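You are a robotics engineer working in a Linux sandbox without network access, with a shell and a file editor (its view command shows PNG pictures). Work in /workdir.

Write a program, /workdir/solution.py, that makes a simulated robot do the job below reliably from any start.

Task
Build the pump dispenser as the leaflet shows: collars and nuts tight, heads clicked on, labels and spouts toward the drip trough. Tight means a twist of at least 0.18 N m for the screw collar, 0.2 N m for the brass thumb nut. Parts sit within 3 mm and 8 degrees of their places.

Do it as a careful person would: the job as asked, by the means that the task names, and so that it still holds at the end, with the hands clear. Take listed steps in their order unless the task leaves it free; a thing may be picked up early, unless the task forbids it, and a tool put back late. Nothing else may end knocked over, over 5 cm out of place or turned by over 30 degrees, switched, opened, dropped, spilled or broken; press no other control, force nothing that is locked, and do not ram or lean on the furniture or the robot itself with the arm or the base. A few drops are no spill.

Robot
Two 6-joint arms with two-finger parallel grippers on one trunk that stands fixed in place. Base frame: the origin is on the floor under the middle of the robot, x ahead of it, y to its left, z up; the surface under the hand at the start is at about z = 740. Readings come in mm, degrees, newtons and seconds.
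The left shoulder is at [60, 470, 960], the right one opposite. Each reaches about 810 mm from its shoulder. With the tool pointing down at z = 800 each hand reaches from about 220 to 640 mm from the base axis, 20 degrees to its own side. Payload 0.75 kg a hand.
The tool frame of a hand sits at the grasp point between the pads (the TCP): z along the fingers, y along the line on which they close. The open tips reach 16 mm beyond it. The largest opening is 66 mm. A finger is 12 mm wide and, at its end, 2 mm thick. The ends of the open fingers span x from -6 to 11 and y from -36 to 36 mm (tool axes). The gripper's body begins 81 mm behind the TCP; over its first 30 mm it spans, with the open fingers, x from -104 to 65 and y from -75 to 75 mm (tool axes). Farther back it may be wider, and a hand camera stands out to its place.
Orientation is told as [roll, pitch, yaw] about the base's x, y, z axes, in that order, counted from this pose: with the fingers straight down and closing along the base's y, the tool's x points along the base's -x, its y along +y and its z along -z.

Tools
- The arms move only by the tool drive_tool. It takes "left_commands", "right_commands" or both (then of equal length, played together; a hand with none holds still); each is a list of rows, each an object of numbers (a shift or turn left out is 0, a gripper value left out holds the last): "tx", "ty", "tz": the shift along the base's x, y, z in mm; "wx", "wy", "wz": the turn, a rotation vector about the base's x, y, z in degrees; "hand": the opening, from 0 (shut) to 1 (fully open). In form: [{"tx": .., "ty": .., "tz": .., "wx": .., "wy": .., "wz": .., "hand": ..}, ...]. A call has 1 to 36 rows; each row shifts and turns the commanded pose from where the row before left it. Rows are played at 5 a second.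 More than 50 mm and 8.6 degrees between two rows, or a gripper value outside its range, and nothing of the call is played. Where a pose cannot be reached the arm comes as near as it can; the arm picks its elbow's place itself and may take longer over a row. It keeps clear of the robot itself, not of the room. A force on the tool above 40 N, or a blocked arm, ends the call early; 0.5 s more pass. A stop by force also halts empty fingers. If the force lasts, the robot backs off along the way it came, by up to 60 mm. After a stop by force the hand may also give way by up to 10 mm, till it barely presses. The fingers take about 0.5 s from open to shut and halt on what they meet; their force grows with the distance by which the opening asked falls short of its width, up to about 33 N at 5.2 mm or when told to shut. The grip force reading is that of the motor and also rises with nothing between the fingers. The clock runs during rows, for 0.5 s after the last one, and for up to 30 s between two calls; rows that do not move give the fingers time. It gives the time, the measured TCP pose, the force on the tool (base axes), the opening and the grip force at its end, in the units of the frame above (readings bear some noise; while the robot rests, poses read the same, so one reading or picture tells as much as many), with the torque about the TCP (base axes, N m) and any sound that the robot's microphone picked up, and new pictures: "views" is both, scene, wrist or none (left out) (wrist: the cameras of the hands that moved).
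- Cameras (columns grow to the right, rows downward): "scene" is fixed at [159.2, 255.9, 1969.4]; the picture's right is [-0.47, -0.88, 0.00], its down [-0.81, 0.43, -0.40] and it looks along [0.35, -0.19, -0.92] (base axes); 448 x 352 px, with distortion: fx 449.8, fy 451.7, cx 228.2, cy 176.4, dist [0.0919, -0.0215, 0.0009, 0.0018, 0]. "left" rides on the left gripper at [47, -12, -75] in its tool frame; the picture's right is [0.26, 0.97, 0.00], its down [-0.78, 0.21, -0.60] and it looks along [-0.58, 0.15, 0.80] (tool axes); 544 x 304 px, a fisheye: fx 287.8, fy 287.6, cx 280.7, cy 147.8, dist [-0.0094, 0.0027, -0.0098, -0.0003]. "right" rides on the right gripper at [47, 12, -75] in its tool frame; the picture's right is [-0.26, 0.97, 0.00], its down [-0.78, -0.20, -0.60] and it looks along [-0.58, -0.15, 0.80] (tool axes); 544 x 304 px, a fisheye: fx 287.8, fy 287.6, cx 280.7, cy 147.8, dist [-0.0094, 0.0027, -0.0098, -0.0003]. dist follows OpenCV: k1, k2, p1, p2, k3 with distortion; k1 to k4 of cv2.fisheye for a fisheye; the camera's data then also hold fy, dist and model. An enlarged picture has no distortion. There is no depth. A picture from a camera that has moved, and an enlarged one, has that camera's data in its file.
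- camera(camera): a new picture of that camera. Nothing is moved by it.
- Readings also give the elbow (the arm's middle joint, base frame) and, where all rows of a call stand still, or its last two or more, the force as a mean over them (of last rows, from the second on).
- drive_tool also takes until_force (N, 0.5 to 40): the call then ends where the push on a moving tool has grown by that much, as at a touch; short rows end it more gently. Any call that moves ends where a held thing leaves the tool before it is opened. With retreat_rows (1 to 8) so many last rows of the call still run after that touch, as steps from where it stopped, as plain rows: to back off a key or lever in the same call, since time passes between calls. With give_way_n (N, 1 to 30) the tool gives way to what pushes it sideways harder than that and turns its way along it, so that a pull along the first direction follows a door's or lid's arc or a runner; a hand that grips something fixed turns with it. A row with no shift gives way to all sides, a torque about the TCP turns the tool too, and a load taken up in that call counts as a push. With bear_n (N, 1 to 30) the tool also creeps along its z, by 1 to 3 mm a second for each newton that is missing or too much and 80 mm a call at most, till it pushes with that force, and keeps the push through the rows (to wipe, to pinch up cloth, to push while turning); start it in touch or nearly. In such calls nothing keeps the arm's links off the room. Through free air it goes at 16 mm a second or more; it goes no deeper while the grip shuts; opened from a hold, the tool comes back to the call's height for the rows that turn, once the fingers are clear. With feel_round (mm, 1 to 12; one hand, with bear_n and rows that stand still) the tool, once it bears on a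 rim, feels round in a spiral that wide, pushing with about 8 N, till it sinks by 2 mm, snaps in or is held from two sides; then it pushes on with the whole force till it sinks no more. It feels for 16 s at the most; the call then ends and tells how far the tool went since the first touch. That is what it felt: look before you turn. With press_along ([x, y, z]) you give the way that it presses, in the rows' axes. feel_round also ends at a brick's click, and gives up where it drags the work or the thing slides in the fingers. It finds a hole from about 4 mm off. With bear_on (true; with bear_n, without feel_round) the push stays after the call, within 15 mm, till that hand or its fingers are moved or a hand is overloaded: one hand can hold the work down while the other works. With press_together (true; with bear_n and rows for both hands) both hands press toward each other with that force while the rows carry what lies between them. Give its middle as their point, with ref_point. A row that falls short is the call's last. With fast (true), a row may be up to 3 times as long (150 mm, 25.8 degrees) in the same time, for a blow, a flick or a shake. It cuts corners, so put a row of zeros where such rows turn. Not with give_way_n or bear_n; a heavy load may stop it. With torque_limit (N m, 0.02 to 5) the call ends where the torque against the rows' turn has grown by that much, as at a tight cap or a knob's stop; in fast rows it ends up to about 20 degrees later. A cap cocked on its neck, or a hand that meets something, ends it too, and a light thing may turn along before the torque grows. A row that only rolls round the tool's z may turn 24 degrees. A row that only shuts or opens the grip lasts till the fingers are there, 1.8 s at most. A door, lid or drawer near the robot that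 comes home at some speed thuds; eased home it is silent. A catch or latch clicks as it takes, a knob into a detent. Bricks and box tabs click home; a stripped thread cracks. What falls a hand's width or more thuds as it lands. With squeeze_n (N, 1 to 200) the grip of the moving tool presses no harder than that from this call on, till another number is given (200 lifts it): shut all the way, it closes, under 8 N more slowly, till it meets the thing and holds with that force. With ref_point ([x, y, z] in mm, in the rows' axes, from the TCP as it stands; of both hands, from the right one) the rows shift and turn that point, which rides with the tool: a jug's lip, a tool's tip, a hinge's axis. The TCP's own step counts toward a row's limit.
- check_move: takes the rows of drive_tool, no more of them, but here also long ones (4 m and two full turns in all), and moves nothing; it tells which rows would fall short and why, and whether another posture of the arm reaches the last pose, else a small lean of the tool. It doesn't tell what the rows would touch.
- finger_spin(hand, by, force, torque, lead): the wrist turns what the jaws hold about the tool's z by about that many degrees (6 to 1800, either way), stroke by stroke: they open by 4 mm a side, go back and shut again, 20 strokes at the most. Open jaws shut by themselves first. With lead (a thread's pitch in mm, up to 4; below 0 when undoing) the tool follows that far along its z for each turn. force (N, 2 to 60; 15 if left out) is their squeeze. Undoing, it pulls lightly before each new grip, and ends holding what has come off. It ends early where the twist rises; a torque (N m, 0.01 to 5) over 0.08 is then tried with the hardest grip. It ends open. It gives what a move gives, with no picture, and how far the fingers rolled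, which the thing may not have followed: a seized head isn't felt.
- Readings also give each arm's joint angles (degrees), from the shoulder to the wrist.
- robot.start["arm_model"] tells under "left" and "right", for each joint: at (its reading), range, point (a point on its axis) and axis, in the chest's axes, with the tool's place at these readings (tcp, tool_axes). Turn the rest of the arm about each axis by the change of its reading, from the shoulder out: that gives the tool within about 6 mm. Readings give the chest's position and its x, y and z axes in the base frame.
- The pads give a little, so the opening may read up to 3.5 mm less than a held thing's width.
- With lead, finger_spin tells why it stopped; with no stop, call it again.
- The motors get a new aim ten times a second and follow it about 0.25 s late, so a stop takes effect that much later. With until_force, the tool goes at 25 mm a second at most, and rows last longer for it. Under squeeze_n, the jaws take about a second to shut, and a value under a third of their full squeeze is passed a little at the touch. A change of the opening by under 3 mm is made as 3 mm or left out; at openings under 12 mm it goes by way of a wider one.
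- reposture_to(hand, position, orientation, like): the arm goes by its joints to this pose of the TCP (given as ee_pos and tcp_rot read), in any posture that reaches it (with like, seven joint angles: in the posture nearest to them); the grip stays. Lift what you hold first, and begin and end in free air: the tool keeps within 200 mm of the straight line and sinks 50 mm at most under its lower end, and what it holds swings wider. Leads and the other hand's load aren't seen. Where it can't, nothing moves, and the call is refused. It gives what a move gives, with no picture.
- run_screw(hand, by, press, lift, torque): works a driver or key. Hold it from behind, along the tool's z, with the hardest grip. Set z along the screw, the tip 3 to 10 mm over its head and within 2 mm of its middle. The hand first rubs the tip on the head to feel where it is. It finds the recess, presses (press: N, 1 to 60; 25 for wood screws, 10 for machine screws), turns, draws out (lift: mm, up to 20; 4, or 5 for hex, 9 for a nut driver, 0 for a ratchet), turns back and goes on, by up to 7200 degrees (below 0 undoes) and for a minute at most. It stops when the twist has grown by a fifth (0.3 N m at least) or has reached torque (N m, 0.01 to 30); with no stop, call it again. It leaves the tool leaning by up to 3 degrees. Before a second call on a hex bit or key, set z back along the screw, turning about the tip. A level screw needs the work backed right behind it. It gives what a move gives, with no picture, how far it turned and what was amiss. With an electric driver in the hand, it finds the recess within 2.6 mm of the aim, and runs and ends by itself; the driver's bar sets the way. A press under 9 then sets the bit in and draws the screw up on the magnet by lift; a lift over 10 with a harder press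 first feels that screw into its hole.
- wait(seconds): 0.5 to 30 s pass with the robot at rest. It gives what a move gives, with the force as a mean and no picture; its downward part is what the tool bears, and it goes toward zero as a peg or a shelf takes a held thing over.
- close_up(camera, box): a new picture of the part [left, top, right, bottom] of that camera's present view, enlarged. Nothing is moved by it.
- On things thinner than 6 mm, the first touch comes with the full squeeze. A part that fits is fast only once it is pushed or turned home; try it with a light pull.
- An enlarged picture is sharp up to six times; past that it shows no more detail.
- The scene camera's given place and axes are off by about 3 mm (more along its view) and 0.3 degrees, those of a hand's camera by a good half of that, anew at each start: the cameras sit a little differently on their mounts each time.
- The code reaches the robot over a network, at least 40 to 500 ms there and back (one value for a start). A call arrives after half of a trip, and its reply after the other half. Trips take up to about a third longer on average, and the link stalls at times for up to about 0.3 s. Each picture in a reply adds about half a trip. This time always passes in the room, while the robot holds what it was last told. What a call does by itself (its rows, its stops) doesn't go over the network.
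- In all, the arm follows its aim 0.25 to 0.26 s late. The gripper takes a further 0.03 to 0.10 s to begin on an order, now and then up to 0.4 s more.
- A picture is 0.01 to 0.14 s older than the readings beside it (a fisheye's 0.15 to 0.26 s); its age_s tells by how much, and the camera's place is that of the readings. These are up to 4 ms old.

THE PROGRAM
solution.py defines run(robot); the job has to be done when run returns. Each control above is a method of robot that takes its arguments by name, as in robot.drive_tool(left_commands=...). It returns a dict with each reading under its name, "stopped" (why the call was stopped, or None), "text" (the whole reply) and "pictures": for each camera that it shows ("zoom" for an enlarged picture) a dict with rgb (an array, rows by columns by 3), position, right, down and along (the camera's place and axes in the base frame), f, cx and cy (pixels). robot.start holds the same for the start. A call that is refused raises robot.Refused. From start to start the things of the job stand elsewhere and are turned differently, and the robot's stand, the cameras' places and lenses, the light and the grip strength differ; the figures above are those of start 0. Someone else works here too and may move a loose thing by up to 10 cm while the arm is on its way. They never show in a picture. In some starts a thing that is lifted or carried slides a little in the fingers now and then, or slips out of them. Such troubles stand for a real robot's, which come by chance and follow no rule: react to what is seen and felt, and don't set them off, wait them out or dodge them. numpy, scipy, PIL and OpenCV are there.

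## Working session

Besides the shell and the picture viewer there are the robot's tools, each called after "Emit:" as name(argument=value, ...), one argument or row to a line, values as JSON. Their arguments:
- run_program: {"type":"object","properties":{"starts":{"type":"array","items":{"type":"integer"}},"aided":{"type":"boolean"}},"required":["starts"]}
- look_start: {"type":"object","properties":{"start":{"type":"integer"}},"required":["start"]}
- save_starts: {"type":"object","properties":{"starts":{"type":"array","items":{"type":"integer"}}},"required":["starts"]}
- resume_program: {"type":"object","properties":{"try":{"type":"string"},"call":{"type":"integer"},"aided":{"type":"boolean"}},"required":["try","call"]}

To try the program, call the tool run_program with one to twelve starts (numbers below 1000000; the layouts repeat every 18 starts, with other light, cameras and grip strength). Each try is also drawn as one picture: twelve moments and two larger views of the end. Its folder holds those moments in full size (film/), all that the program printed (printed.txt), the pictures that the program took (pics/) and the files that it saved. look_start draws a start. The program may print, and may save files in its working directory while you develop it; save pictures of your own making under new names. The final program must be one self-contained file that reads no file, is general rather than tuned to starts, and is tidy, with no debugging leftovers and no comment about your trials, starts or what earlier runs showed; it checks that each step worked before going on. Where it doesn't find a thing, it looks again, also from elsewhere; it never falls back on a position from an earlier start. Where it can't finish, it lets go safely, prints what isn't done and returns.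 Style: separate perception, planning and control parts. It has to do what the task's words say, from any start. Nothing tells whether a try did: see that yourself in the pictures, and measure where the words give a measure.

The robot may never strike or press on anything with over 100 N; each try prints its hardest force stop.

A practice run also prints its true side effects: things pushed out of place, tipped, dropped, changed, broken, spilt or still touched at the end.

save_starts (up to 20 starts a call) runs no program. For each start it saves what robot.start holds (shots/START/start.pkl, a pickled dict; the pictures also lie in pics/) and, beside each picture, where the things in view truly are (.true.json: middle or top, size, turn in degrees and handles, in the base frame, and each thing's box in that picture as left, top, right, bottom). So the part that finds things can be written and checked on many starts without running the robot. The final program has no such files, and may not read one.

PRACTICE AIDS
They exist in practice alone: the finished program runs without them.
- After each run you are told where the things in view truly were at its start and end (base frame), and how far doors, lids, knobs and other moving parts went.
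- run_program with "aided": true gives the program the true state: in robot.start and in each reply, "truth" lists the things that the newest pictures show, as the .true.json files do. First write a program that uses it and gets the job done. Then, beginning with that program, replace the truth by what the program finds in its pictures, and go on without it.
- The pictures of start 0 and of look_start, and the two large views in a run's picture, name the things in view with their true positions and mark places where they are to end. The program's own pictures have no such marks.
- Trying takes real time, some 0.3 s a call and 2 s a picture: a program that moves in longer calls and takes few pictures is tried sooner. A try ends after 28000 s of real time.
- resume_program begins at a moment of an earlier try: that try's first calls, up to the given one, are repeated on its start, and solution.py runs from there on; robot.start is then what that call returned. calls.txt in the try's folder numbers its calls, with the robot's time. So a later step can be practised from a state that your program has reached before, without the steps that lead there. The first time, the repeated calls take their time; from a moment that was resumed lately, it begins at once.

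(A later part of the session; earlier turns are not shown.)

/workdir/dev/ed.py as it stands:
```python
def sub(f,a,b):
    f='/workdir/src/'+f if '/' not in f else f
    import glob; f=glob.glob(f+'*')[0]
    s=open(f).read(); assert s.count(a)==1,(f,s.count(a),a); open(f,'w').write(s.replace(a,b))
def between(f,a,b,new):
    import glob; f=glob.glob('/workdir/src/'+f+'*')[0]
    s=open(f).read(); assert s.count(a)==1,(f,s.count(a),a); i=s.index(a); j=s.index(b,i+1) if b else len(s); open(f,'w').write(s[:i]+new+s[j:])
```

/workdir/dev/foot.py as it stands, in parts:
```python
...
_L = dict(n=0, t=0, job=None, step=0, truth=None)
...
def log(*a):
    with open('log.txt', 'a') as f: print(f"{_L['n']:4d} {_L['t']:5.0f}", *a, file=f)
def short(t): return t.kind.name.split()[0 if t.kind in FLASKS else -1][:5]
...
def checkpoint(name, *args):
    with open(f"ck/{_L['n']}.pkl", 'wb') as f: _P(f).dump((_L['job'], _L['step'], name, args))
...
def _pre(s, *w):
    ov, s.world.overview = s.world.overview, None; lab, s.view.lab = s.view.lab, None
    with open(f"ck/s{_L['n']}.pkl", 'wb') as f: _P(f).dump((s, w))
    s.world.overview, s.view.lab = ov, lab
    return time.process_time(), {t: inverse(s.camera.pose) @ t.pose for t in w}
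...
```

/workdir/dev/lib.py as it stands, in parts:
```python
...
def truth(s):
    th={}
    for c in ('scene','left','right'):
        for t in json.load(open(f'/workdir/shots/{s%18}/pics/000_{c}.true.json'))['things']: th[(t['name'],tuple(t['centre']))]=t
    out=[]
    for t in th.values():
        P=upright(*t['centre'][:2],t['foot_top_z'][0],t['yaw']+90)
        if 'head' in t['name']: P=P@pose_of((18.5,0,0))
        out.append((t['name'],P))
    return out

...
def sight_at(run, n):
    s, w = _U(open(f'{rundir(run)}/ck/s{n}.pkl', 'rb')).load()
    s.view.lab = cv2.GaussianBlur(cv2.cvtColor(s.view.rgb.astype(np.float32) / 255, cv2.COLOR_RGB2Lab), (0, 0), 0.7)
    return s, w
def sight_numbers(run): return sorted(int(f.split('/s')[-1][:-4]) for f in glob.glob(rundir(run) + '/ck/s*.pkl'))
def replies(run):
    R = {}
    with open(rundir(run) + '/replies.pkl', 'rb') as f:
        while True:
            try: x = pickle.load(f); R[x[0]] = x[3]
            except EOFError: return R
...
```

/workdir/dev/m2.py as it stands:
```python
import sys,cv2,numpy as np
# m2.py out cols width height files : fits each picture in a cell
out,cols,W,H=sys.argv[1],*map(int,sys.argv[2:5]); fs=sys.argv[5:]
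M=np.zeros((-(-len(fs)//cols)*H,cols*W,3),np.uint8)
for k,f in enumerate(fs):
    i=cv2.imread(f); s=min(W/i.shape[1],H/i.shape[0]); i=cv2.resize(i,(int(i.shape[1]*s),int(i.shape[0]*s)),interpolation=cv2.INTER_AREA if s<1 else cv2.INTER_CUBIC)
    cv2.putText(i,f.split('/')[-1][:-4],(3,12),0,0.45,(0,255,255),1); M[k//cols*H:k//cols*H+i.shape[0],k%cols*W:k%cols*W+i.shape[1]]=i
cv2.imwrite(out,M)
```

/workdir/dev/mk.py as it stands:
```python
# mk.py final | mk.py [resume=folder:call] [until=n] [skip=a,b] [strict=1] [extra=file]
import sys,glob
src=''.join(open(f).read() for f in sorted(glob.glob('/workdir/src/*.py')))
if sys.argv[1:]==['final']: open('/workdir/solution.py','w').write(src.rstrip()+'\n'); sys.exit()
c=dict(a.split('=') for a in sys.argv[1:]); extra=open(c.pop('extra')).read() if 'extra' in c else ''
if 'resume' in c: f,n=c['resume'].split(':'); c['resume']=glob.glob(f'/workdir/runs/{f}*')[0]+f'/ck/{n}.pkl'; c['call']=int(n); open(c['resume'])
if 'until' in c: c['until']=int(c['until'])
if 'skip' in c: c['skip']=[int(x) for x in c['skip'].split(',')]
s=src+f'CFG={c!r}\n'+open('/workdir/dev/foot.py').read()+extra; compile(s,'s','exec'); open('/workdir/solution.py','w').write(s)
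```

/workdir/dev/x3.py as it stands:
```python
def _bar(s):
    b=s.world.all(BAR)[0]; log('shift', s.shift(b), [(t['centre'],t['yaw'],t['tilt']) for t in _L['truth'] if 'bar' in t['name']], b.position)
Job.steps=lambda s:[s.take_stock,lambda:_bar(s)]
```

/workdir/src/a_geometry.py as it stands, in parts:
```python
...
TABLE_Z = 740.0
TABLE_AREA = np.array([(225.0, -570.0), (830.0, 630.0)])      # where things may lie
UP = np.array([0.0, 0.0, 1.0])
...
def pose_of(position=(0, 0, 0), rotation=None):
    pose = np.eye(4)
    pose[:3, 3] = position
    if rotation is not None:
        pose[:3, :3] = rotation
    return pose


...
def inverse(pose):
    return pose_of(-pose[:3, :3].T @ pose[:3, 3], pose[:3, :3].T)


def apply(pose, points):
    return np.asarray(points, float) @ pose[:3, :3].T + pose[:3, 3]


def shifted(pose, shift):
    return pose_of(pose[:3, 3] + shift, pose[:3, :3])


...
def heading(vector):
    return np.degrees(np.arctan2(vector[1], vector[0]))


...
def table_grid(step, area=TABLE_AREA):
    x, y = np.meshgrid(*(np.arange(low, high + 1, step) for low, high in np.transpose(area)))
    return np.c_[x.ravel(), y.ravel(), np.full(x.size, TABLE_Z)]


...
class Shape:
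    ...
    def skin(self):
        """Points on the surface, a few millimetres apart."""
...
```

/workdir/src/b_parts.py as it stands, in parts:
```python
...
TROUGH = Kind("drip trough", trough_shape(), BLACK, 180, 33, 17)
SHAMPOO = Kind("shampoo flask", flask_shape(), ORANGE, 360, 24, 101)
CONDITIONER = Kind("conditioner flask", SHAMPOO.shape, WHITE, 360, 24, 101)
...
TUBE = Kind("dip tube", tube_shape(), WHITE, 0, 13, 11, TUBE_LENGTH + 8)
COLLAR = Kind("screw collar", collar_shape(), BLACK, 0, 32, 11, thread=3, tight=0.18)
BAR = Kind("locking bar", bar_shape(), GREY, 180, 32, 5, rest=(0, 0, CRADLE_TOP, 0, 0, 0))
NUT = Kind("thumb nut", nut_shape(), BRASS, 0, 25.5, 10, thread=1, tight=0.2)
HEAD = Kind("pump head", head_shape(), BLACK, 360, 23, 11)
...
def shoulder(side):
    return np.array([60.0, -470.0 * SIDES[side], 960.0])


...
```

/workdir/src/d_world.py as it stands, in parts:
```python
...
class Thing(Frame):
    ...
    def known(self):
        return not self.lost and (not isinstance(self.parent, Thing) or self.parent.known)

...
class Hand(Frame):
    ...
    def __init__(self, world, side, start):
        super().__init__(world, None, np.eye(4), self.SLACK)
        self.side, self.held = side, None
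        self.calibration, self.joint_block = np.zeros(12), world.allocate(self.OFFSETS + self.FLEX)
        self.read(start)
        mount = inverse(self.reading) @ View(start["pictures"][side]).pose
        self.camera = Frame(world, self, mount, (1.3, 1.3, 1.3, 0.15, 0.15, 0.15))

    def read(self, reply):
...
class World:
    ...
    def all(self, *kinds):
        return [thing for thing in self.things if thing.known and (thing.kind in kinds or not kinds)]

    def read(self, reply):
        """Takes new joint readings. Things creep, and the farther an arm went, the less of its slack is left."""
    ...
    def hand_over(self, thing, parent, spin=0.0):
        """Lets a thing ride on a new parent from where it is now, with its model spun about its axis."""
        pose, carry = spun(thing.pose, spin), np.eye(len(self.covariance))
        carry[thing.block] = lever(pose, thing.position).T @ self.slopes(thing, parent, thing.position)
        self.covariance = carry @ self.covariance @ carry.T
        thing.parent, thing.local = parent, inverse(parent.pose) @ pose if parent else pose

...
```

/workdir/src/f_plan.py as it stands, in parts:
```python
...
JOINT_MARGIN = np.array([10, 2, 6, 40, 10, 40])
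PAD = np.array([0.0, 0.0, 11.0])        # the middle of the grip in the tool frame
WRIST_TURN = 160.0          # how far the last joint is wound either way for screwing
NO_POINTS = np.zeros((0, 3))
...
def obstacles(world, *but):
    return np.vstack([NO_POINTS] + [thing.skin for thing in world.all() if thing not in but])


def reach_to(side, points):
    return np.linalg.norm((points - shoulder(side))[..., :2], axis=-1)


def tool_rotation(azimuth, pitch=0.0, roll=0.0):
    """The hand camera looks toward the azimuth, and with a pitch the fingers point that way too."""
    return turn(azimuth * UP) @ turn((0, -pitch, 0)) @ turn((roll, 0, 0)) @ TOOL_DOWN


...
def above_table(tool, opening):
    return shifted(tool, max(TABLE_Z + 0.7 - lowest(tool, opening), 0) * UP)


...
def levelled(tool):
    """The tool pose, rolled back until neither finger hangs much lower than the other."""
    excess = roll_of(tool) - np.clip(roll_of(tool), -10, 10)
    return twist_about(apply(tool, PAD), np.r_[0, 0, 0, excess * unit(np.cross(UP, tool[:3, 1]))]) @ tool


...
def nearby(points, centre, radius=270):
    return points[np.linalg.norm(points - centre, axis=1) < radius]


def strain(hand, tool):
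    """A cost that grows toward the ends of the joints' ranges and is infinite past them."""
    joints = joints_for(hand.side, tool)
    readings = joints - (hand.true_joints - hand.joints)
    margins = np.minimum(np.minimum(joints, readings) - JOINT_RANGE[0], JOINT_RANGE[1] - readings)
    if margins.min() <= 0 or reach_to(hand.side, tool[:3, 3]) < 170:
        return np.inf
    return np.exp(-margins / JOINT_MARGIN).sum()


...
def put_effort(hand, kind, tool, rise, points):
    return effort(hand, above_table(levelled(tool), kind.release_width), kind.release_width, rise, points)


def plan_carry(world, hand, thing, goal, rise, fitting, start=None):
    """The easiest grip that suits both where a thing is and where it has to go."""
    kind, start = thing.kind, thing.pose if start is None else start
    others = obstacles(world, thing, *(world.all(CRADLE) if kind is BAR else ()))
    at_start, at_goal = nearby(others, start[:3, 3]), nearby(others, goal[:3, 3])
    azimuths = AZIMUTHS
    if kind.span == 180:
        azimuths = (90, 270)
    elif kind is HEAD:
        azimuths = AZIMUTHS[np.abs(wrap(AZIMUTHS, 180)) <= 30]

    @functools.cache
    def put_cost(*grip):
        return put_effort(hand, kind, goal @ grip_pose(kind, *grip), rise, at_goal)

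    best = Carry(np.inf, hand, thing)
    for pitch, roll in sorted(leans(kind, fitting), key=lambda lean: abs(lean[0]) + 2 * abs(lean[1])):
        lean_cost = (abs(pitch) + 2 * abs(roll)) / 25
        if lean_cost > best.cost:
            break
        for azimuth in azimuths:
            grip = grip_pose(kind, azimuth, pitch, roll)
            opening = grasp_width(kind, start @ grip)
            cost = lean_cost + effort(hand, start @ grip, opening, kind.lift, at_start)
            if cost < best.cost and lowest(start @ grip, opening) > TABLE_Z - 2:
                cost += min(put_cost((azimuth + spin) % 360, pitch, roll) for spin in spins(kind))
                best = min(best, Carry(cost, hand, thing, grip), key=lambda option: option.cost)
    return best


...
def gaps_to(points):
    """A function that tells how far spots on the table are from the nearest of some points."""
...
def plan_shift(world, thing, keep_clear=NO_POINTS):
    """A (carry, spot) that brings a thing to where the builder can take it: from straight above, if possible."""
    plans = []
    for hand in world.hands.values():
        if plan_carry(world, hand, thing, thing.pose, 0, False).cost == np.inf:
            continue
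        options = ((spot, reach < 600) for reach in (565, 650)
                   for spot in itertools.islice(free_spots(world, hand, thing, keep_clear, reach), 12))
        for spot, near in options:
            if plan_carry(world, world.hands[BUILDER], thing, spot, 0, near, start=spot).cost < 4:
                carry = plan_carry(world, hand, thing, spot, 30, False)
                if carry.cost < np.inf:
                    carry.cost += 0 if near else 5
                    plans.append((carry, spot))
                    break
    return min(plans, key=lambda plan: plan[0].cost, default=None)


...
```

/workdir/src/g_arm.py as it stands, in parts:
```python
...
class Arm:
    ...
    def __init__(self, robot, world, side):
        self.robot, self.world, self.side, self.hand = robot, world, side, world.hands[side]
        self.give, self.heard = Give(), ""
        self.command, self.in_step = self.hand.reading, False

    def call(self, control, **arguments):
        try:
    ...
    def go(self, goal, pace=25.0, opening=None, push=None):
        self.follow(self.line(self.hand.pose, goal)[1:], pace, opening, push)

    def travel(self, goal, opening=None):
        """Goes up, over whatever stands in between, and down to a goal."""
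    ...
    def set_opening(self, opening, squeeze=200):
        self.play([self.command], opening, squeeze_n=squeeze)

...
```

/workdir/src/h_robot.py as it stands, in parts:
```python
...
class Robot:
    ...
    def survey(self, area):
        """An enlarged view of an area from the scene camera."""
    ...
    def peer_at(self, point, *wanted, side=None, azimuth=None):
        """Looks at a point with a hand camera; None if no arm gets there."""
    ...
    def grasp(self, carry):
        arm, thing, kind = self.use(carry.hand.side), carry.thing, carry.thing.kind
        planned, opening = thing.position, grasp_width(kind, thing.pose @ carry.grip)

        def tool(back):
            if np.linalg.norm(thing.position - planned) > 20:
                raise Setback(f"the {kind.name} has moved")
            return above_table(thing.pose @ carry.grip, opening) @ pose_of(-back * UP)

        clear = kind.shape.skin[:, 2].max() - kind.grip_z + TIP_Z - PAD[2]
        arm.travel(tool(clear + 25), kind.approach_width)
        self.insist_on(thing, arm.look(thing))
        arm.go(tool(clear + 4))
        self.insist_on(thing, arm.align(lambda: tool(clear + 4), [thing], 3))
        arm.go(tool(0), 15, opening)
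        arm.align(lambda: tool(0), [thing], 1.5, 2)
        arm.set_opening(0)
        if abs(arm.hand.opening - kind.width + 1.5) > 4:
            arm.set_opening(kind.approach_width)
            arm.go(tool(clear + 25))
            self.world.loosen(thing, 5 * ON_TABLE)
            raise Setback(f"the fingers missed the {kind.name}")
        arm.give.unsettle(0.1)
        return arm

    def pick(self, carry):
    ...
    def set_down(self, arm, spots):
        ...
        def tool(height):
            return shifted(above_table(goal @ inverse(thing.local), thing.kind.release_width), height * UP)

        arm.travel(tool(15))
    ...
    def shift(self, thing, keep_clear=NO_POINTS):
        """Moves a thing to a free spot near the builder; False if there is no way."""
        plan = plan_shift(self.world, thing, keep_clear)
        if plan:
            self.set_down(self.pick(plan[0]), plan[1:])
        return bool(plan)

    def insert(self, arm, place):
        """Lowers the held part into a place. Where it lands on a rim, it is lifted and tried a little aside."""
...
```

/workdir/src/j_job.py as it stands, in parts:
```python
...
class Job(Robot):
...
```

```bash
cd /workdir && python - <<'E'
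import sys; sys.path.insert(0,'dev')
from ed import *
sub('f_plan','''    if margins.min() <= 0 or reach_to(hand.side, tool[:3, 3]) < 170:
        return np.inf
    return np.exp(-margins / JOINT_MARGIN).sum()''','''    from_trunk = max(tool[0, 3] - 60 * tool[0, 2] - TRUNK_FRONT, tool[2, 3] - TRUNK_TOP)
    if min(margins.min(), from_trunk) <= 0 or reach_to(hand.side, tool[:3, 3]) < 170:
        return np.inf
    bad_luck = sum(np.abs(joints - posture).max() < 10 for posture in hand.failures)
    return np.exp(-margins / JOINT_MARGIN).sum() + 2 * np.exp(-from_trunk / 10) + min(bad_luck, 1.5)''')
sub('f_plan',"PAD = np.array","TRUNK_FRONT, TRUNK_TOP = 248.0, 830.0     # the fingers' roots have to stay before the trunk, or the TCP above it\nPAD = np.array")
sub('d_world',"        self.side, self.held = side, None\n","        self.side, self.held = side, None\n        self.failures = []      # postures in which a move or a grasp went wrong\n")
sub('g_arm',"                self.command, self.in_step = self.hand.reading, False\n                self.check","                self.command, self.in_step = self.hand.reading, False\n                self.hand.failures.append(self.hand.true_joints)\n                self.check")
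sub('h_robot',"            arm.set_opening(kind.approach_width)\n","            arm.hand.failures.append(arm.hand.true_joints)\n            arm.set_opening(kind.approach_width)\n")
sub('f_plan','''def plan_carry(world, hand, thing, goal, rise, fitting, start=None):
    """The easiest grip that suits both where a thing is and where it has to go."""''','''def plan_carry(world, hand, thing, goal=None, rise=30, fitting=False, start=None):
    """The easiest grip that suits both where a thing is and where it has to go, if that is known."""''')
sub('f_plan',"at_start, at_goal = nearby(others, start[:3, 3]), nearby(others, goal[:3, 3])","at_start, at_goal = (NO_POINTS if pose is None else nearby(others, pose[:3, 3]) for pose in (start, goal))")
sub('f_plan',"        return put_effort(hand, kind, goal @","        return 0 if goal is None else put_effort(hand, kind, goal @")
sub('f_plan',"plan_carry(world, hand, thing, thing.pose, 0, False)","plan_carry(world, hand, thing)")
sub('f_plan',"thing, spot, 0, near, start=spot).cost < 4","thing, fitting=near, start=spot).cost < 2.2")
sub('f_plan',"plan_carry(world, hand, thing, spot, 30, False)","plan_carry(world, hand, thing, spot)")
sub('h_robot','''            return shifted(above_table(goal @ inverse(thing.local), thing.kind.release_width), height * UP)
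''','''            pose = levelled(goal @ inverse(thing.local))
            pose = shifted(pose, (TABLE_Z - apply(pose @ thing.local, thing.kind.shape.skin)[:, 2].min()) * UP)
            return shifted(above_table(pose, thing.kind.release_width), height * UP)
''')
E
python - <<'E'
exec(open('/workdir/dev/lib.py').read())
for k in (TROUGH,SHAMPOO,TUBE,COLLAR,BAR,NUT,HEAD): print(k.name,k.shape.skin.min(0),k.shape.skin.max(0),len(k.shape.skin))
E
python dev/mk.py extra=dev/x3.py strict=1 until=5; (OMP_NUM_THREADS=1 python dev/fake.py 15 > /tmp/a.txt & OMP_NUM_THREADS=1 python dev/fake.py 8; wait; cat /tmp/a.txt) | cut -c1-1500
```

```text
drip trough [-16.4 -95.    2. ] [16.4 95.  17.5] 606
shampoo flask [-22.1 -22.    0. ] [ 22.  22. 106.] 994
dip tube [-11.9 -11.9 -95. ] [12. 12. 39.] 122
screw collar [-15.92 -16.     0.  ] [16. 16. 17.] 80
locking bar [ -16. -125.    0.] [ 16. 125.   8.] 411
thumb nut [-12.81 -12.9    0.  ] [12.9 12.9 15. ] 90
pump head [-48.9 -11.4   0. ] [11.4  11.4  21.71] 94
== 8  o  o  L:sham(0.3 t0)  >  L:cond(0.3 t0)  >  R:trou(0.3 t0)  >  DRAG left c6.5 y-1 t40 [-60.   0.]  DRAG left c4.1 y-3 t24 [-118.  162.]  L:trou(5.5 t0)   ! ['stand 1.3']  o ! ['stand -2.4']  L:sham(0.4 t0)    o  o  L:cond(0.3 t0)    o  o  L:body(0.3 t0)    o  L:tube(3.4 t20)    L:tube(3.4 t20)    L:tube(3.6 t20)    R:coll(0.3 t0)  >  R:coll(0.7 t0)  >  R:coll(0.7 t0)  >  L:coll(1.4 t0)    L:coll(1.7 t0) ! ['stand 2.4']    L:coll(1.7 t0)    R:bar(1.9 t18) ! ['stand 1.9']  >  L:bar(2.1 t0)    R:nut(0.4 t0)  >  R:nut(0.6 t0)  >  L:nut(1.3 t0)    L:nut(1.7 t0)    R:head(0.5 t0)  >  R:head(0.6 t0)  >  R:head(1.1 t12)  >  L:head(1.0 t0)    L:head(1.0 t0)    L:head(1.1 t0)  
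   sim 867s calls 395 cpu 23s
== 15  o  o  L:sham(0.3 t0)  >  L:cond(0.3 t0)  >  L:trou(0.7 t0)  >  R:coll(0.6 t0)  >  DRAG left c4.3 y-1 t24 [-180.    0.]  DRAG left c2.0 y-4 t8 [ 0. 90.]  L:trou(6.8 t0)   ! ['stand 1.3']  o ! ['stand -2.4']  L:sham(0.4 t0)    o  o  L:cond(0.3 t0)    o  o  L:body(0.4 t0)    o  L:tube(2.1 t0)    L:tube(2.1 t0)    L:tube(2.2 t0)    R:coll(0.3 t0)  >  R:coll(0.7 t0)  >  L:coll(1.4 t0)    L:coll(1.7 t0) ! ['stand 2.2']    L:coll(1.8 t0)    R:bar(3.5 t34) ! ['stand 1.4']  >  L:bar(2.2 t0)    R:nut(0.3 t0)  >  R:nut(1.2 t12)  >  L:nut(1.3 t0)    L:nut(2.4 t0)    R:head(0.9 t0)  >  R:head(0.9 t0)  >  R:head(1.4 t12)  >  L:head(0.9 t0)    L:head(1.3 t0)    L:head(2.2 t0)  
   sim 859s calls 395 cpu 27s
```

```bash
cd /workdir && cat > dev/x5.py <<'E'
def _bar(s):
    b=s.world.all(BAR)[0]; log('shift', s.shift(b), [(t['centre'],t['yaw'],t['tilt']) for t in _L['truth'] if 'bar' in t['name']], b.position)
def _drops(s, picks):
    w = s.world; R = np.random.default_rng(len(picks)); spots = []
    for kind, i in picks:
        t = [p for p in s.parts if p.kind is kind][i]
        c = min((plan_carry(w, h, t) for h in w.hands.values()), key=lambda c: c.cost)
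        if c.cost == np.inf: continue
        g = table_grid(10); r = reach_to(c.hand.side, g); g = g[(r > 300) & (r < 530) & (g[:, 0] > 340) & (np.abs(g[:, 1]) < 480)]
        spot = g[gaps_to(np.vstack([obstacles(w, t)] + spots))(g).argmax()]; spots.append(spot[None])
        arm = s.pick(c); h = R.uniform(60, 170) + (95 if kind is TUBE else 0)
        arm.travel(pose_of(spot + (h + kind.grip_z + 11) * UP, tool_rotation(heading(spot - shoulder(arm.side)) + 90, R.uniform(-14, 14))))
        arm.hand.held = None; w.hand_over(t, None); t.lost = True
        arm.go(shifted(arm.hand.pose, (0, 20, 15)), 12, opening=kind.width + 4); log('DROP', short(t), spot, round(h))
    sight = s.survey(TABLE_AREA); _pre(sight); cv2.imwrite('survey.png', sight.view.rgb[..., ::-1])
    for p in spots:
        if s.peer_at(p[0]) is None: log('no look')
    log('RECOVER ck'); checkpoint(None)
_n = int(os.getcwd().split('start')[-1])
Job.steps=lambda s:[s.take_stock,lambda:(_bar(s), _drops(s, [(CONDITIONER, 0), (TROUGH, 0), (HEAD, 0), (NUT, 0), (COLLAR, 0), (TUBE, 0)])) if _n == 51 else _drops(s, [(SHAMPOO, 0), (TUBE, 0), (COLLAR, 0), (NUT, 0), (HEAD, 0), (COLLAR, 1), (NUT, 1), (HEAD, 1)])]
E
python dev/mk.py extra=dev/x5.py strict=1 until=5
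```

```text
(no output)
```

Emit:
run_program(
  starts=[51,36],
  aided=true,
)

```text
start 51: the program ran to its end; ended at 62 s after 31 calls; force stops 0; side effects: none; picture: runs/021_start51/film.png
truly, at the start (base frame, mm): dispenser stand middle [580.0, 83.0, 812.0], turned -90.0 degrees; drip trough middle [462.0, 54.0, 749.0], turned -106.0 degrees; shampoo flask middle [381.0, 250.0, 793.0], turned -71.0 degrees; dip tube middle [558.0, 380.0, 821.0], turned -98.0 degrees; conditioner flask middle [431.0, 319.0, 793.0], turned -101.0 degrees; dip tube middle [550.0, 320.0, 821.0], turned -98.0 degrees; body wash flask middle [400.0, 429.0, 793.0], turned -85.0 degrees; dip tube middle [541.0, 261.0, 821.0], turned -98.0 degrees; locking bar middle [714.0, -240.0, 762.0], turned -67.0 degrees; screw collar middle [330.0, -43.0, 748.0], turned -84.0 degrees; pump head middle [526.0, -157.0, 751.0], turned -81.0 degrees; screw collar middle [362.0, -136.0, 748.0], turned -110.0 degrees; pump head middle [435.0, -146.0, 751.0], turned -63.0 degrees; screw collar middle [434.0, -264.0, 748.0], turned -119.0 degrees; pump head middle [572.0, -216.0, 751.0], turned -77.0 degrees; brass thumb nut middle [580.0, -323.0, 747.0], turned -115.0 degrees
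truly, at the end (base frame, mm): dispenser stand middle [580.0, 83.0, 812.0], turned -90.0 degrees; drip trough middle [462.0, 54.0, 749.0], turned -106.0 degrees; shampoo flask middle [381.0, 250.0, 793.0], turned -71.0 degrees; dip tube middle [558.0, 380.0, 821.0], turned -98.0 degrees; conditioner flask middle [431.0, 319.0, 793.0], turned -101.0 degrees; dip tube middle [550.0, 320.0, 821.0], turned -98.0 degrees; body wash flask middle [400.0, 429.0, 793.0], turned -85.0 degrees; dip tube middle [541.0, 261.0, 821.0], turned -98.0 degrees; locking bar middle [710.0, -243.0, 762.0], turned -60.0 degrees; screw collar middle [330.0, -43.0, 748.0], turned -84.0 degrees; pump head middle [526.0, -157.0, 751.0], turned -81.0 degrees; screw collar middle [362.0, -136.0, 748.0], turned -110.0 degrees; pump head middle [435.0, -146.0, 751.0], turned -63.0 degrees; screw collar middle [434.0, -264.0, 748.0], turned -119.0 degrees; pump head middle [572.0, -216.0, 751.0], turned -77.0 degrees; brass thumb nut middle [580.0, -323.0, 747.0], turned -115.0 degrees
FAILED Setback('the fingers missed the locking bar')

start 36: the program ran to its end; ended at 226 s after 149 calls; force stops 0; side effects: none; picture: runs/021_start36/film.png
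truly, at the start (base frame, mm): dispenser stand middle [573.0, 53.0, 812.0], turned -85.0 degrees; drip trough middle [405.0, 40.0, 749.0], turned -104.0 degrees; shampoo flask middle [511.0, 243.0, 793.0], turned -111.0 degrees; dip tube middle [670.0, 391.0, 821.0], turned -85.0 degrees; conditioner flask middle [437.0, 247.0, 793.0], turned -67.0 degrees; dip tube middle [674.0, 331.0, 821.0], turned -85.0 degrees; body wash flask middle [589.0, 296.0, 793.0], turned -93.0 degrees; dip tube middle [679.0, 271.0, 821.0], turned -85.0 degrees; locking bar middle [641.0, -311.0, 762.0], turned -94.0 degrees; screw collar middle [396.0, -146.0, 748.0], turned -64.0 degrees; pump head middle [541.0, -118.0, 751.0], turned -113.0 degrees; screw collar middle [433.0, -206.0, 748.0], turned -99.0 degrees; pump head middle [510.0, -194.0, 751.0], turned -115.0 degrees; screw collar middle [327.0, -158.0, 748.0], turned -59.0 degrees; pump head middle [423.0, -276.0, 751.0], turned -108.0 degrees; brass thumb nut middle [358.0, -360.0, 747.0], turned -124.0 degrees
truly, at the end (base frame, mm):
```

```bash
cd /workdir; dev/lg 021_start51 18 99 200; dev/lg 021_start36 | tail -30; dev/ov 021_start51 2 640 22 26 28 f10; cp view/a.png view/b.png; python dev/m2.py view/c.png 1 1300 1000 runs/021_start36/survey.png
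```

```text
  18    35   look 2.2s  stand 0.71 d11.1/1.4 | rac66 tro87 bar84 lea97 tub72 tub71 col85
  18    35   mount [-1.   2.   0.5 -0.  -0.  -0. ]
  18    35 STEP 1 ck
  18    35 PICK right bar [ 715. -236.  758.] cost 4.0 tilt 36
  19    41   move l 340 err [-1.1  0.   0.9  0.2  0.  -0. ]  
  20    46   move r 457 err [ 0.8  2.   1.1  0.1 -0.2  0.1]  
  21    48   move r 32 err [-1.   0.1 -0.7 -0.1  0.2 -0.1]  
  22    48   look 0.3s  bar 0.96 d3.1/0.6 | 
  23    51   move r 21 err [-0.5 -0.5  0.2 -0.4  0.   0.2]  
  24    51   look 0.1s  bar 0.95 d0.6/0.1 | 
  25    53   move r 11 err [ 1.3  1.1  4.7  0.3 -0.2 -0. ]  
  26    53   look 0.1s  bar 0.91 d0.8/0.1 | 
  27    56   move r 1 err [ 1.7  0.7  4.3  0.1 -0.5  0.1]  
  28    56   look 0.0s  bar 0.91 d0.2/0.1 | 
  29    58   opening 0 7.4 33.2
  30    60   opening 54 53.8 0.1
  31    62   move r 28 err [-2.7 -0.7 -9.5 -0.2  0.6 -0.1]  
  31    62 SETBACK the fingers missed the locking bar
  31    62 GAVE UP
  31    62 END left [-0.8  0.  -0.1  0.1  1.2 -0.3  0.   0.  -0.1 -0.   0.  -0. ] right [ 0.6 -0.1 -0.3 -0.2 -1.1 -0.9  0.   0.3 -0.  -0.4  1.4  0. ]
  13     9   find colla 0.54 [0. 0. 0.] 0 0
  15    16   find colla 0.00 [0. 0. 0.] 0 0
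  17    19   find colla 0.00 [0. 0. 0.] 0 0
  19    22   find colla 0.00 [0. 0. 0.] 0 0
  22    28   find colla 0.00 [0. 0. 0.] 0 0
  24    32   find colla 0.00 [0. 0. 0.] 0 0
  28    39   mount [-0.8 -2.   2.2  0.  -0.   0. ]
  31    46   mount [ 0.  -1.  -0.1  0.1  0.  -0. ]
  31    46 PICK left shamp [513. 244. 740.] cost 0.1 tilt 0
  42    64 DROP shamp [365. 470. 740.] 96
  42    64 PICK left tube [672. 391. 849.] cost 1.8 tilt 24
  53    83   > drive_tool  heard: thud
  53    83 DROP tube [505. 450. 740.] 190
  53    83 PICK right colla [ 329. -157.  740.] cost 0.2 tilt 0
  66   106   > drive_tool  heard: thud
  66   106 DROP colla [ 475. -470.  740.] 156
  66   106 PICK right nut [ 360. -359.  740.] cost 0.3 tilt 0
  77   122   > drive_tool  heard: thud
  77   122 DROP nut [ 355. -400.  740.] 108
  77   122 PICK right head [ 443. -280.  740.] cost 0.2 tilt 0
  88   138 DROP head [ 465. -340.  740.] 72
  88   138 PICK right colla [ 398. -144.  740.] cost 0.2 tilt 0
  99   156 DROP colla [ 345. -290.  740.] 87
  99   156 PICK right nut [ 591. -263.  740.] cost 0.2 tilt 0
 110   175 DROP nut [ 345. -140.  740.] 80
 110   175 PICK right head [ 529. -200.  740.] cost 0.1 tilt 0
 121   194   > drive_tool  heard: thud
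 121   194 DROP head [ 525. -270.  740.] 150
 149   226 RECOVER ck
 149   226 END left [ 0.5 -0.2 -0.  -1.9 -0.8 -2.1  0.   0.4 -0.1  0.2  1.1  0. ] right [-1.1 -0.4 -0.   3.6 -0.5  0.5  0.   0.6 -1.1  0.2 -0.  -0. ]
```

View /workdir/view/b.png

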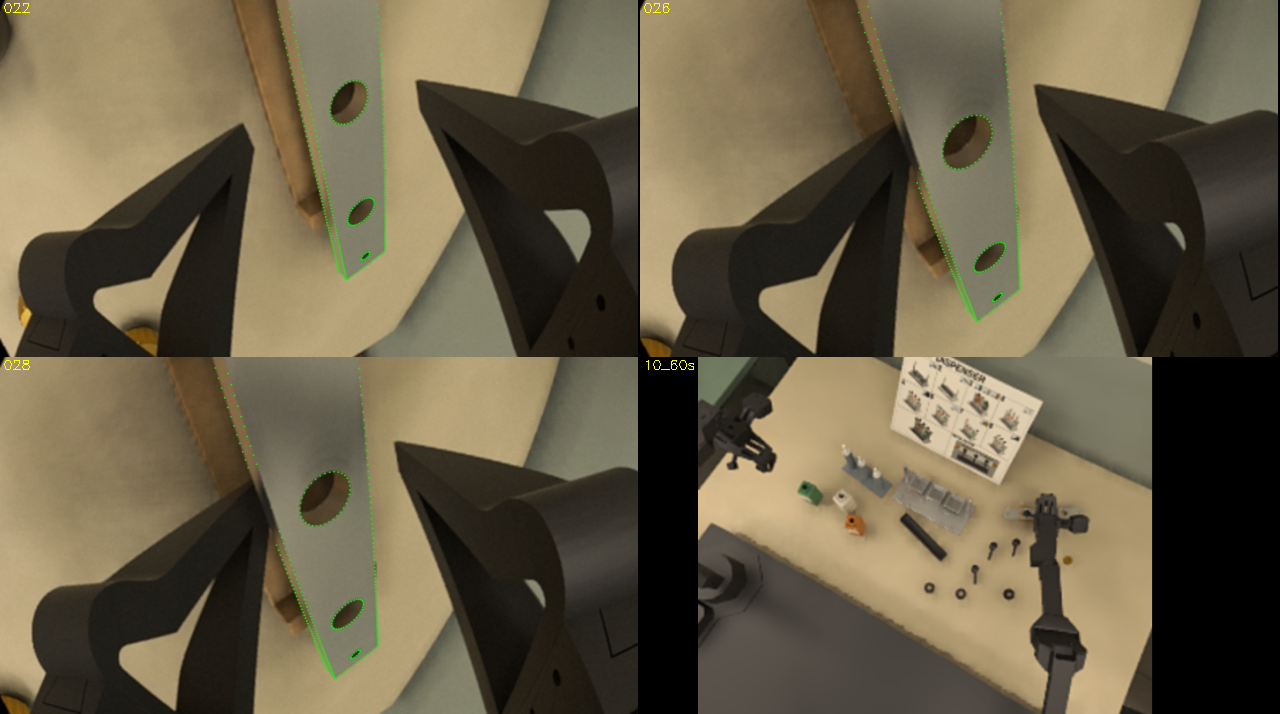

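View /workdir/view/c.png

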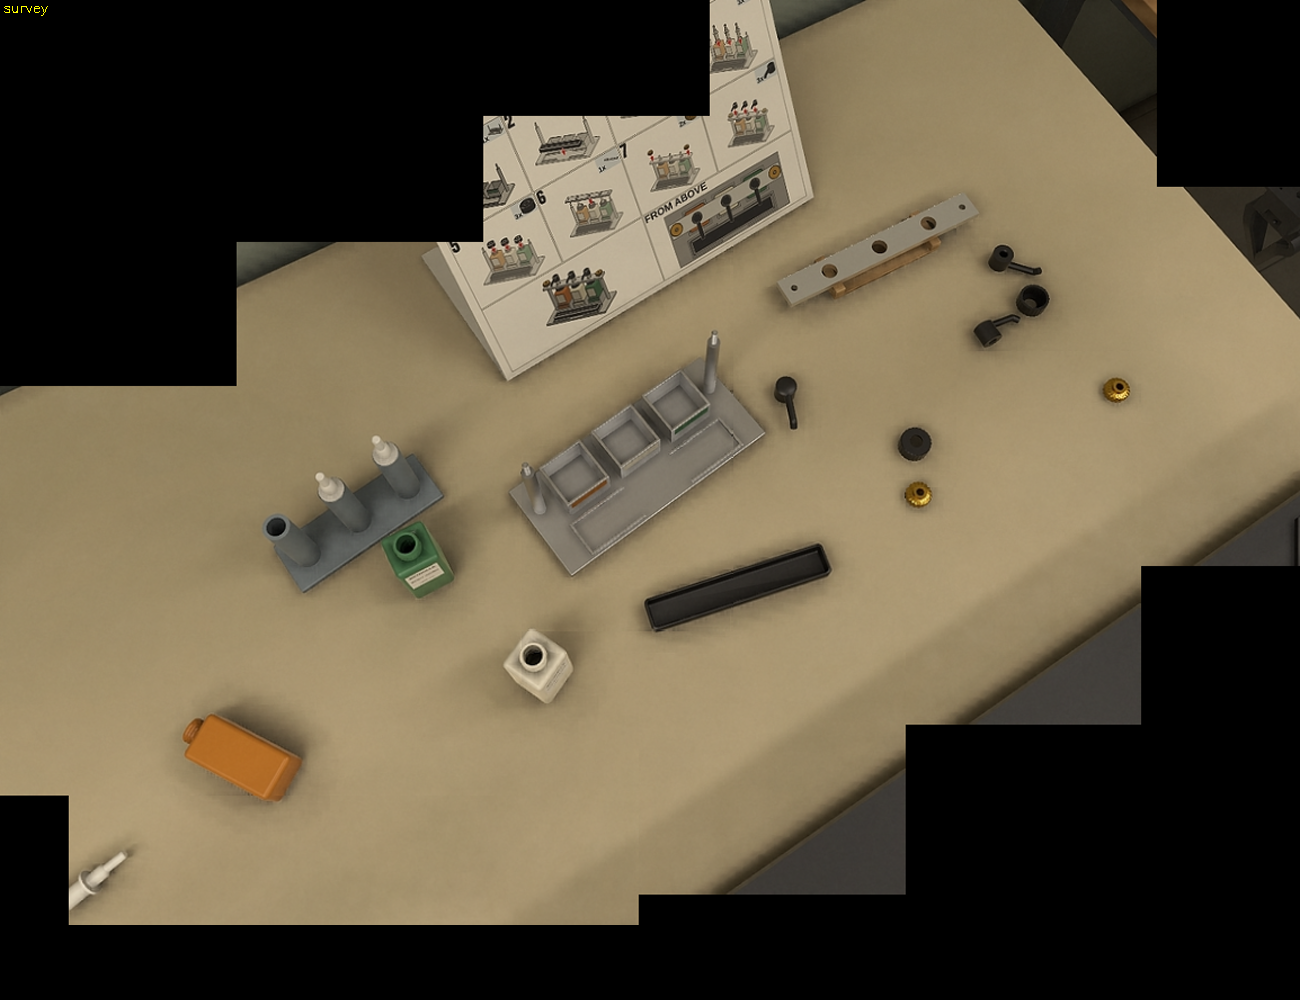

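```bash
cd /workdir
mkdir -p keep/r021; cp runs/021_start36/survey.png keep/r021/; python - <<'E'
exec(open('/workdir/dev/lib.py').read())
R=replies('021_start36'); T={}
for n in sorted(R):
    if n>121:
        for t in R[n].get('truth') or []: T[t['name'],tuple(t['centre'])]=t
for t in T.values():
    if t['tilt']: print(t['name'],t['centre'],t['tilt'],t['yaw'],t['foot_top_z'])
print(sight_numbers('021_start36')[-10:], [ (n,len(R[n].get('truth') or [])) for n in sorted(R) if n in (60,70,80,90,100,110,120,130)])
im=cv2.imread('runs/021_start36/survey.png'); print(im.shape); s=im.shape[1]/1300
a=cv2.resize(im[int(220*s):int(530*s),int(860*s):int(1160*s)],(700,720),interpolation=cv2.INTER_CUBIC)
ws=[cv2.resize(sight_at('021_start36',n)[0].view.rgb[...,::-1],(430,240)) for n in sight_numbers('021_start36')[-6:]]
cv2.imwrite('view/a.png',np.hstack([a,np.vstack(ws[:3]),np.vstack(ws[3:])]))
E
```

```text
[117, 132, 134, 136, 139, 141, 143, 145, 147, 149] [(60, 16), (70, 0), (80, 0), (90, 0), (100, 0), (110, 0), (120, 0), (130, 0)]
(822, 1154, 3)
```

View /workdir/view/a.png

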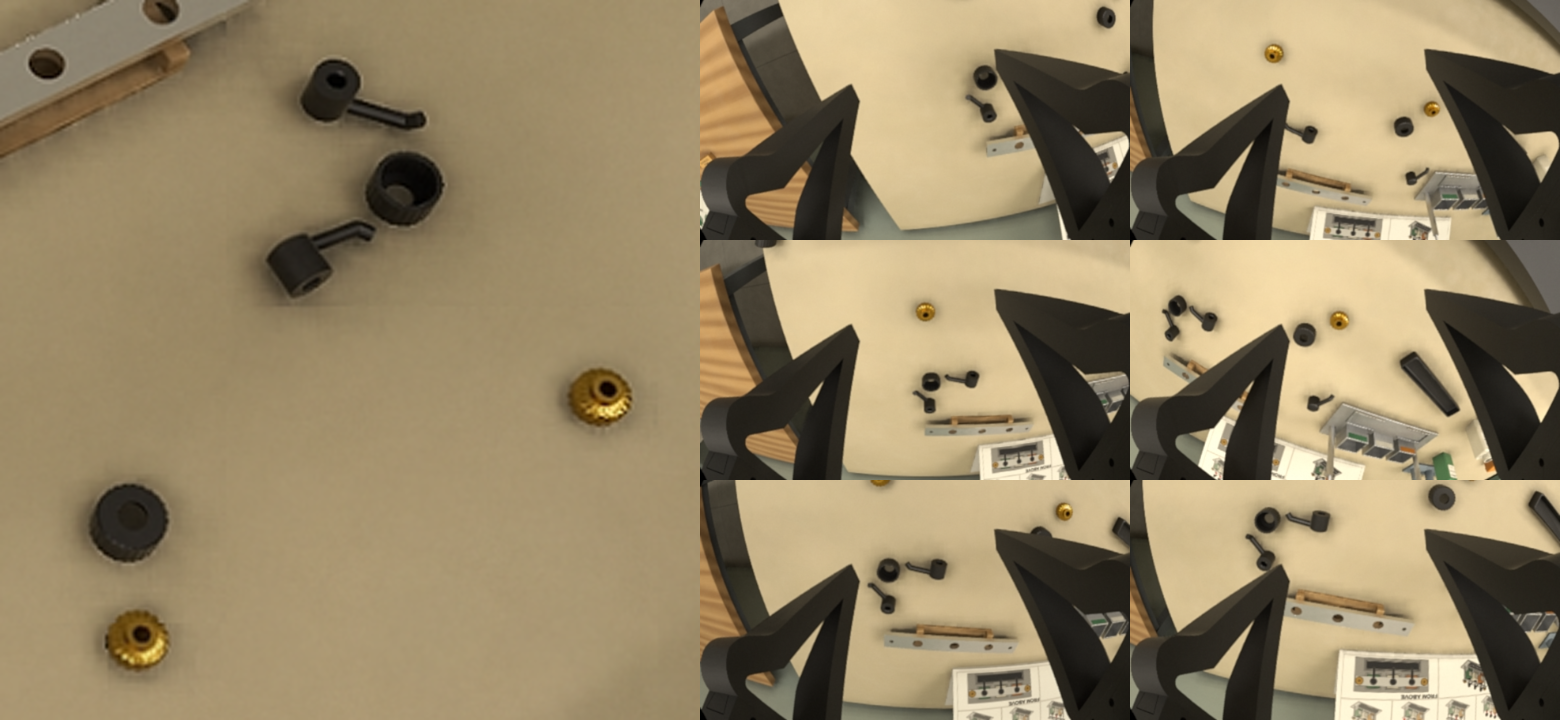

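```bash
cd /workdir && cp -r src keep/src_v5 && ls keep/s18 && grep -n 'width\|grip_z\|grip_point\|\.rest\b' src/[c-j]*.py | grep -v '^src/e_eyes.*height' | cut -c1-170; python - <<'E'
exec(open('/workdir/dev/lib.py').read())
ims=[cv2.resize(sight_at('021_start36',n)[0].view.rgb[...,::-1],(800,447)) for n in (134,136)]
im=cv2.imread('runs/021_start36/survey.png'); s=im.shape[1]/1300
cv2.imwrite('view/a.png',np.hstack(ims))
E
grep -n 'INSERT tube' -A8 runs/01[12]*/log.txt | grep look | head -5 | cut -c1-120
```

```text
000_left.json
000_left.png
000_right.json
000_right.png
000_scene.json
000_scene.png
001_scene.json
001_scene.png
002_zoom.json
002_zoom.png
003_zoom.json
003_zoom.png
004_zoom.json
004_zoom.png
005_zoom.json
005_zoom.png
006_zoom.json
006_zoom.png
007_zoom.json
007_zoom.png
008_zoom.json
008_zoom.png
009_zoom.json
009_zoom.png
found.pkl
log.pkl
src/d_world.py:55:    def grip_point(self):
src/d_world.py:56:        return apply(self.pose, self.kind.grip_z * UP)
src/d_world.py:78:        self.opening = reply[self.side + "_width"]
src/e_eyes.py:173:        score, pose, found = self.detect(thing.kind, twist_about(np.zeros(3), np.array(thing.kind.rest)), area)
src/f_plan.py:114:def grasp_width(kind, tool):
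src/f_plan.py:116:    return max(kind.approach_width - abs(roll_of(tool)) / 2.5, kind.width + 8)
src/f_plan.py:191:    deeper = max(kind.width / 2 * np.sin(np.radians(abs(roll))) - 4, 0)
src/f_plan.py:192:    return pose_of(kind.grip_z * UP - rotation @ (PAD - deeper * UP), rotation)
src/f_plan.py:209:    return effort(hand, above_table(levelled(tool), kind.release_width), kind.release_width, rise, points)
src/f_plan.py:234:            opening = grasp_width(kind, start @ grip)
src/f_plan.py:328:        crowding = sum(np.clip((45 - gaps(skin).min()) / 15, 0, 1 if kind.width else 3) ** 4 for kind, skin in others)
src/f_plan.py:355:    points = obstacles(world, *[thing for thing in world.all() if thing.kind.width and thing.parent is None])
src/f_plan.py:384:    things = [thing for thing in world.all() if thing.kind.width and thing.parent is None
src/f_plan.py:387:    return sorted(things, key=lambda thing: -thing.kind.grip_z)
src/g_arm.py:97:        if thing and self.hand.opening < thing.kind.width / 4:
src/h_robot.py:16:                other.rest()
src/h_robot.py:26:            arm.rest(min(hidden, key=hidden.get))
src/h_robot.py:93:        planned, opening = thing.position, grasp_width(kind, thing.pose @ carry.grip)
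src/h_robot.py:100:        clear = kind.shape.skin[:, 2].max() - kind.grip_z + TIP_Z - PAD[2]
src/h_robot.py:101:        arm.travel(tool(clear + 25), kind.approach_width)
src/h_robot.py:108:        if abs(arm.hand.opening - kind.width + 1.5) > 4:
src/h_robot.py:110:            arm.set_opening(kind.approach_width)
src/h_robot.py:123:        miss = np.r_[(pads[:3, 3] - thing.grip_point), 0, 0, 0]
src/h_robot.py:125:        self.world.measure(thing, arm.hand, thing.grip_point, np.outer(across, across), across * (across @ miss))
src/h_robot.py:131:        if arm.hand.opening > thing.kind.width / 2:
src/h_robot.py:132:            arm.set_opening(thing.kind.release_width)
src/h_robot.py:148:            return shifted(above_table(pose, thing.kind.release_width), height * UP)
src/i_fasten.py:16:        tool = pose_of((*self.place.pose[:2, 3], self.thing.grip_point[2] + PAD[2]), TOOL_DOWN)
src/i_fasten.py:28:        arm.set_opening(self.kind.release_width)
src/i_fasten.py:91:    arm.go(tool(25), opening=HEAD.approach_width)
src/j_job.py:115:            sight = self.peer_at(thing.grip_point, thing, self.stand, azimuth=yaw_of(self.stand.pose))
src/j_job.py:162:                arm.rest()
runs/012_start2/log.txt-71- 160   241   look 0.7s  tube 0.72 d0.8/0.2 stand 0.65 d1.7/0.2 shamp 0.86 d1.8/0.3 | rac70 tr
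runs/012_start2/log.txt-73- 162   244   look 0.3s  tube 0.73 d0.0/0.0 stand 0.63 d0.2/0.0 shamp 0.89 d0.3/0.0 | rac69 tr
runs/012_start2/log.txt-75- 164   248   look 0.7s  tube 0.74 d0.1/0.0 stand 0.53 d0.4/0.2 shamp 0.81 d0.5/0.3 | rac71 tr
runs/012_start2/log.txt-95- 179   281   look 0.6s  tube 0.71 d0.2/0.4 stand 0.60 d0.9/0.1 condi 0.89 d0.9/0.2 | rac71 tr
runs/012_start2/log.txt-97- 181   283   look 0.5s  tube 0.67 d0.1/0.1 stand 0.63 d0.4/0.0 condi 0.88 d0.4/0.1 | rac67 tr
```

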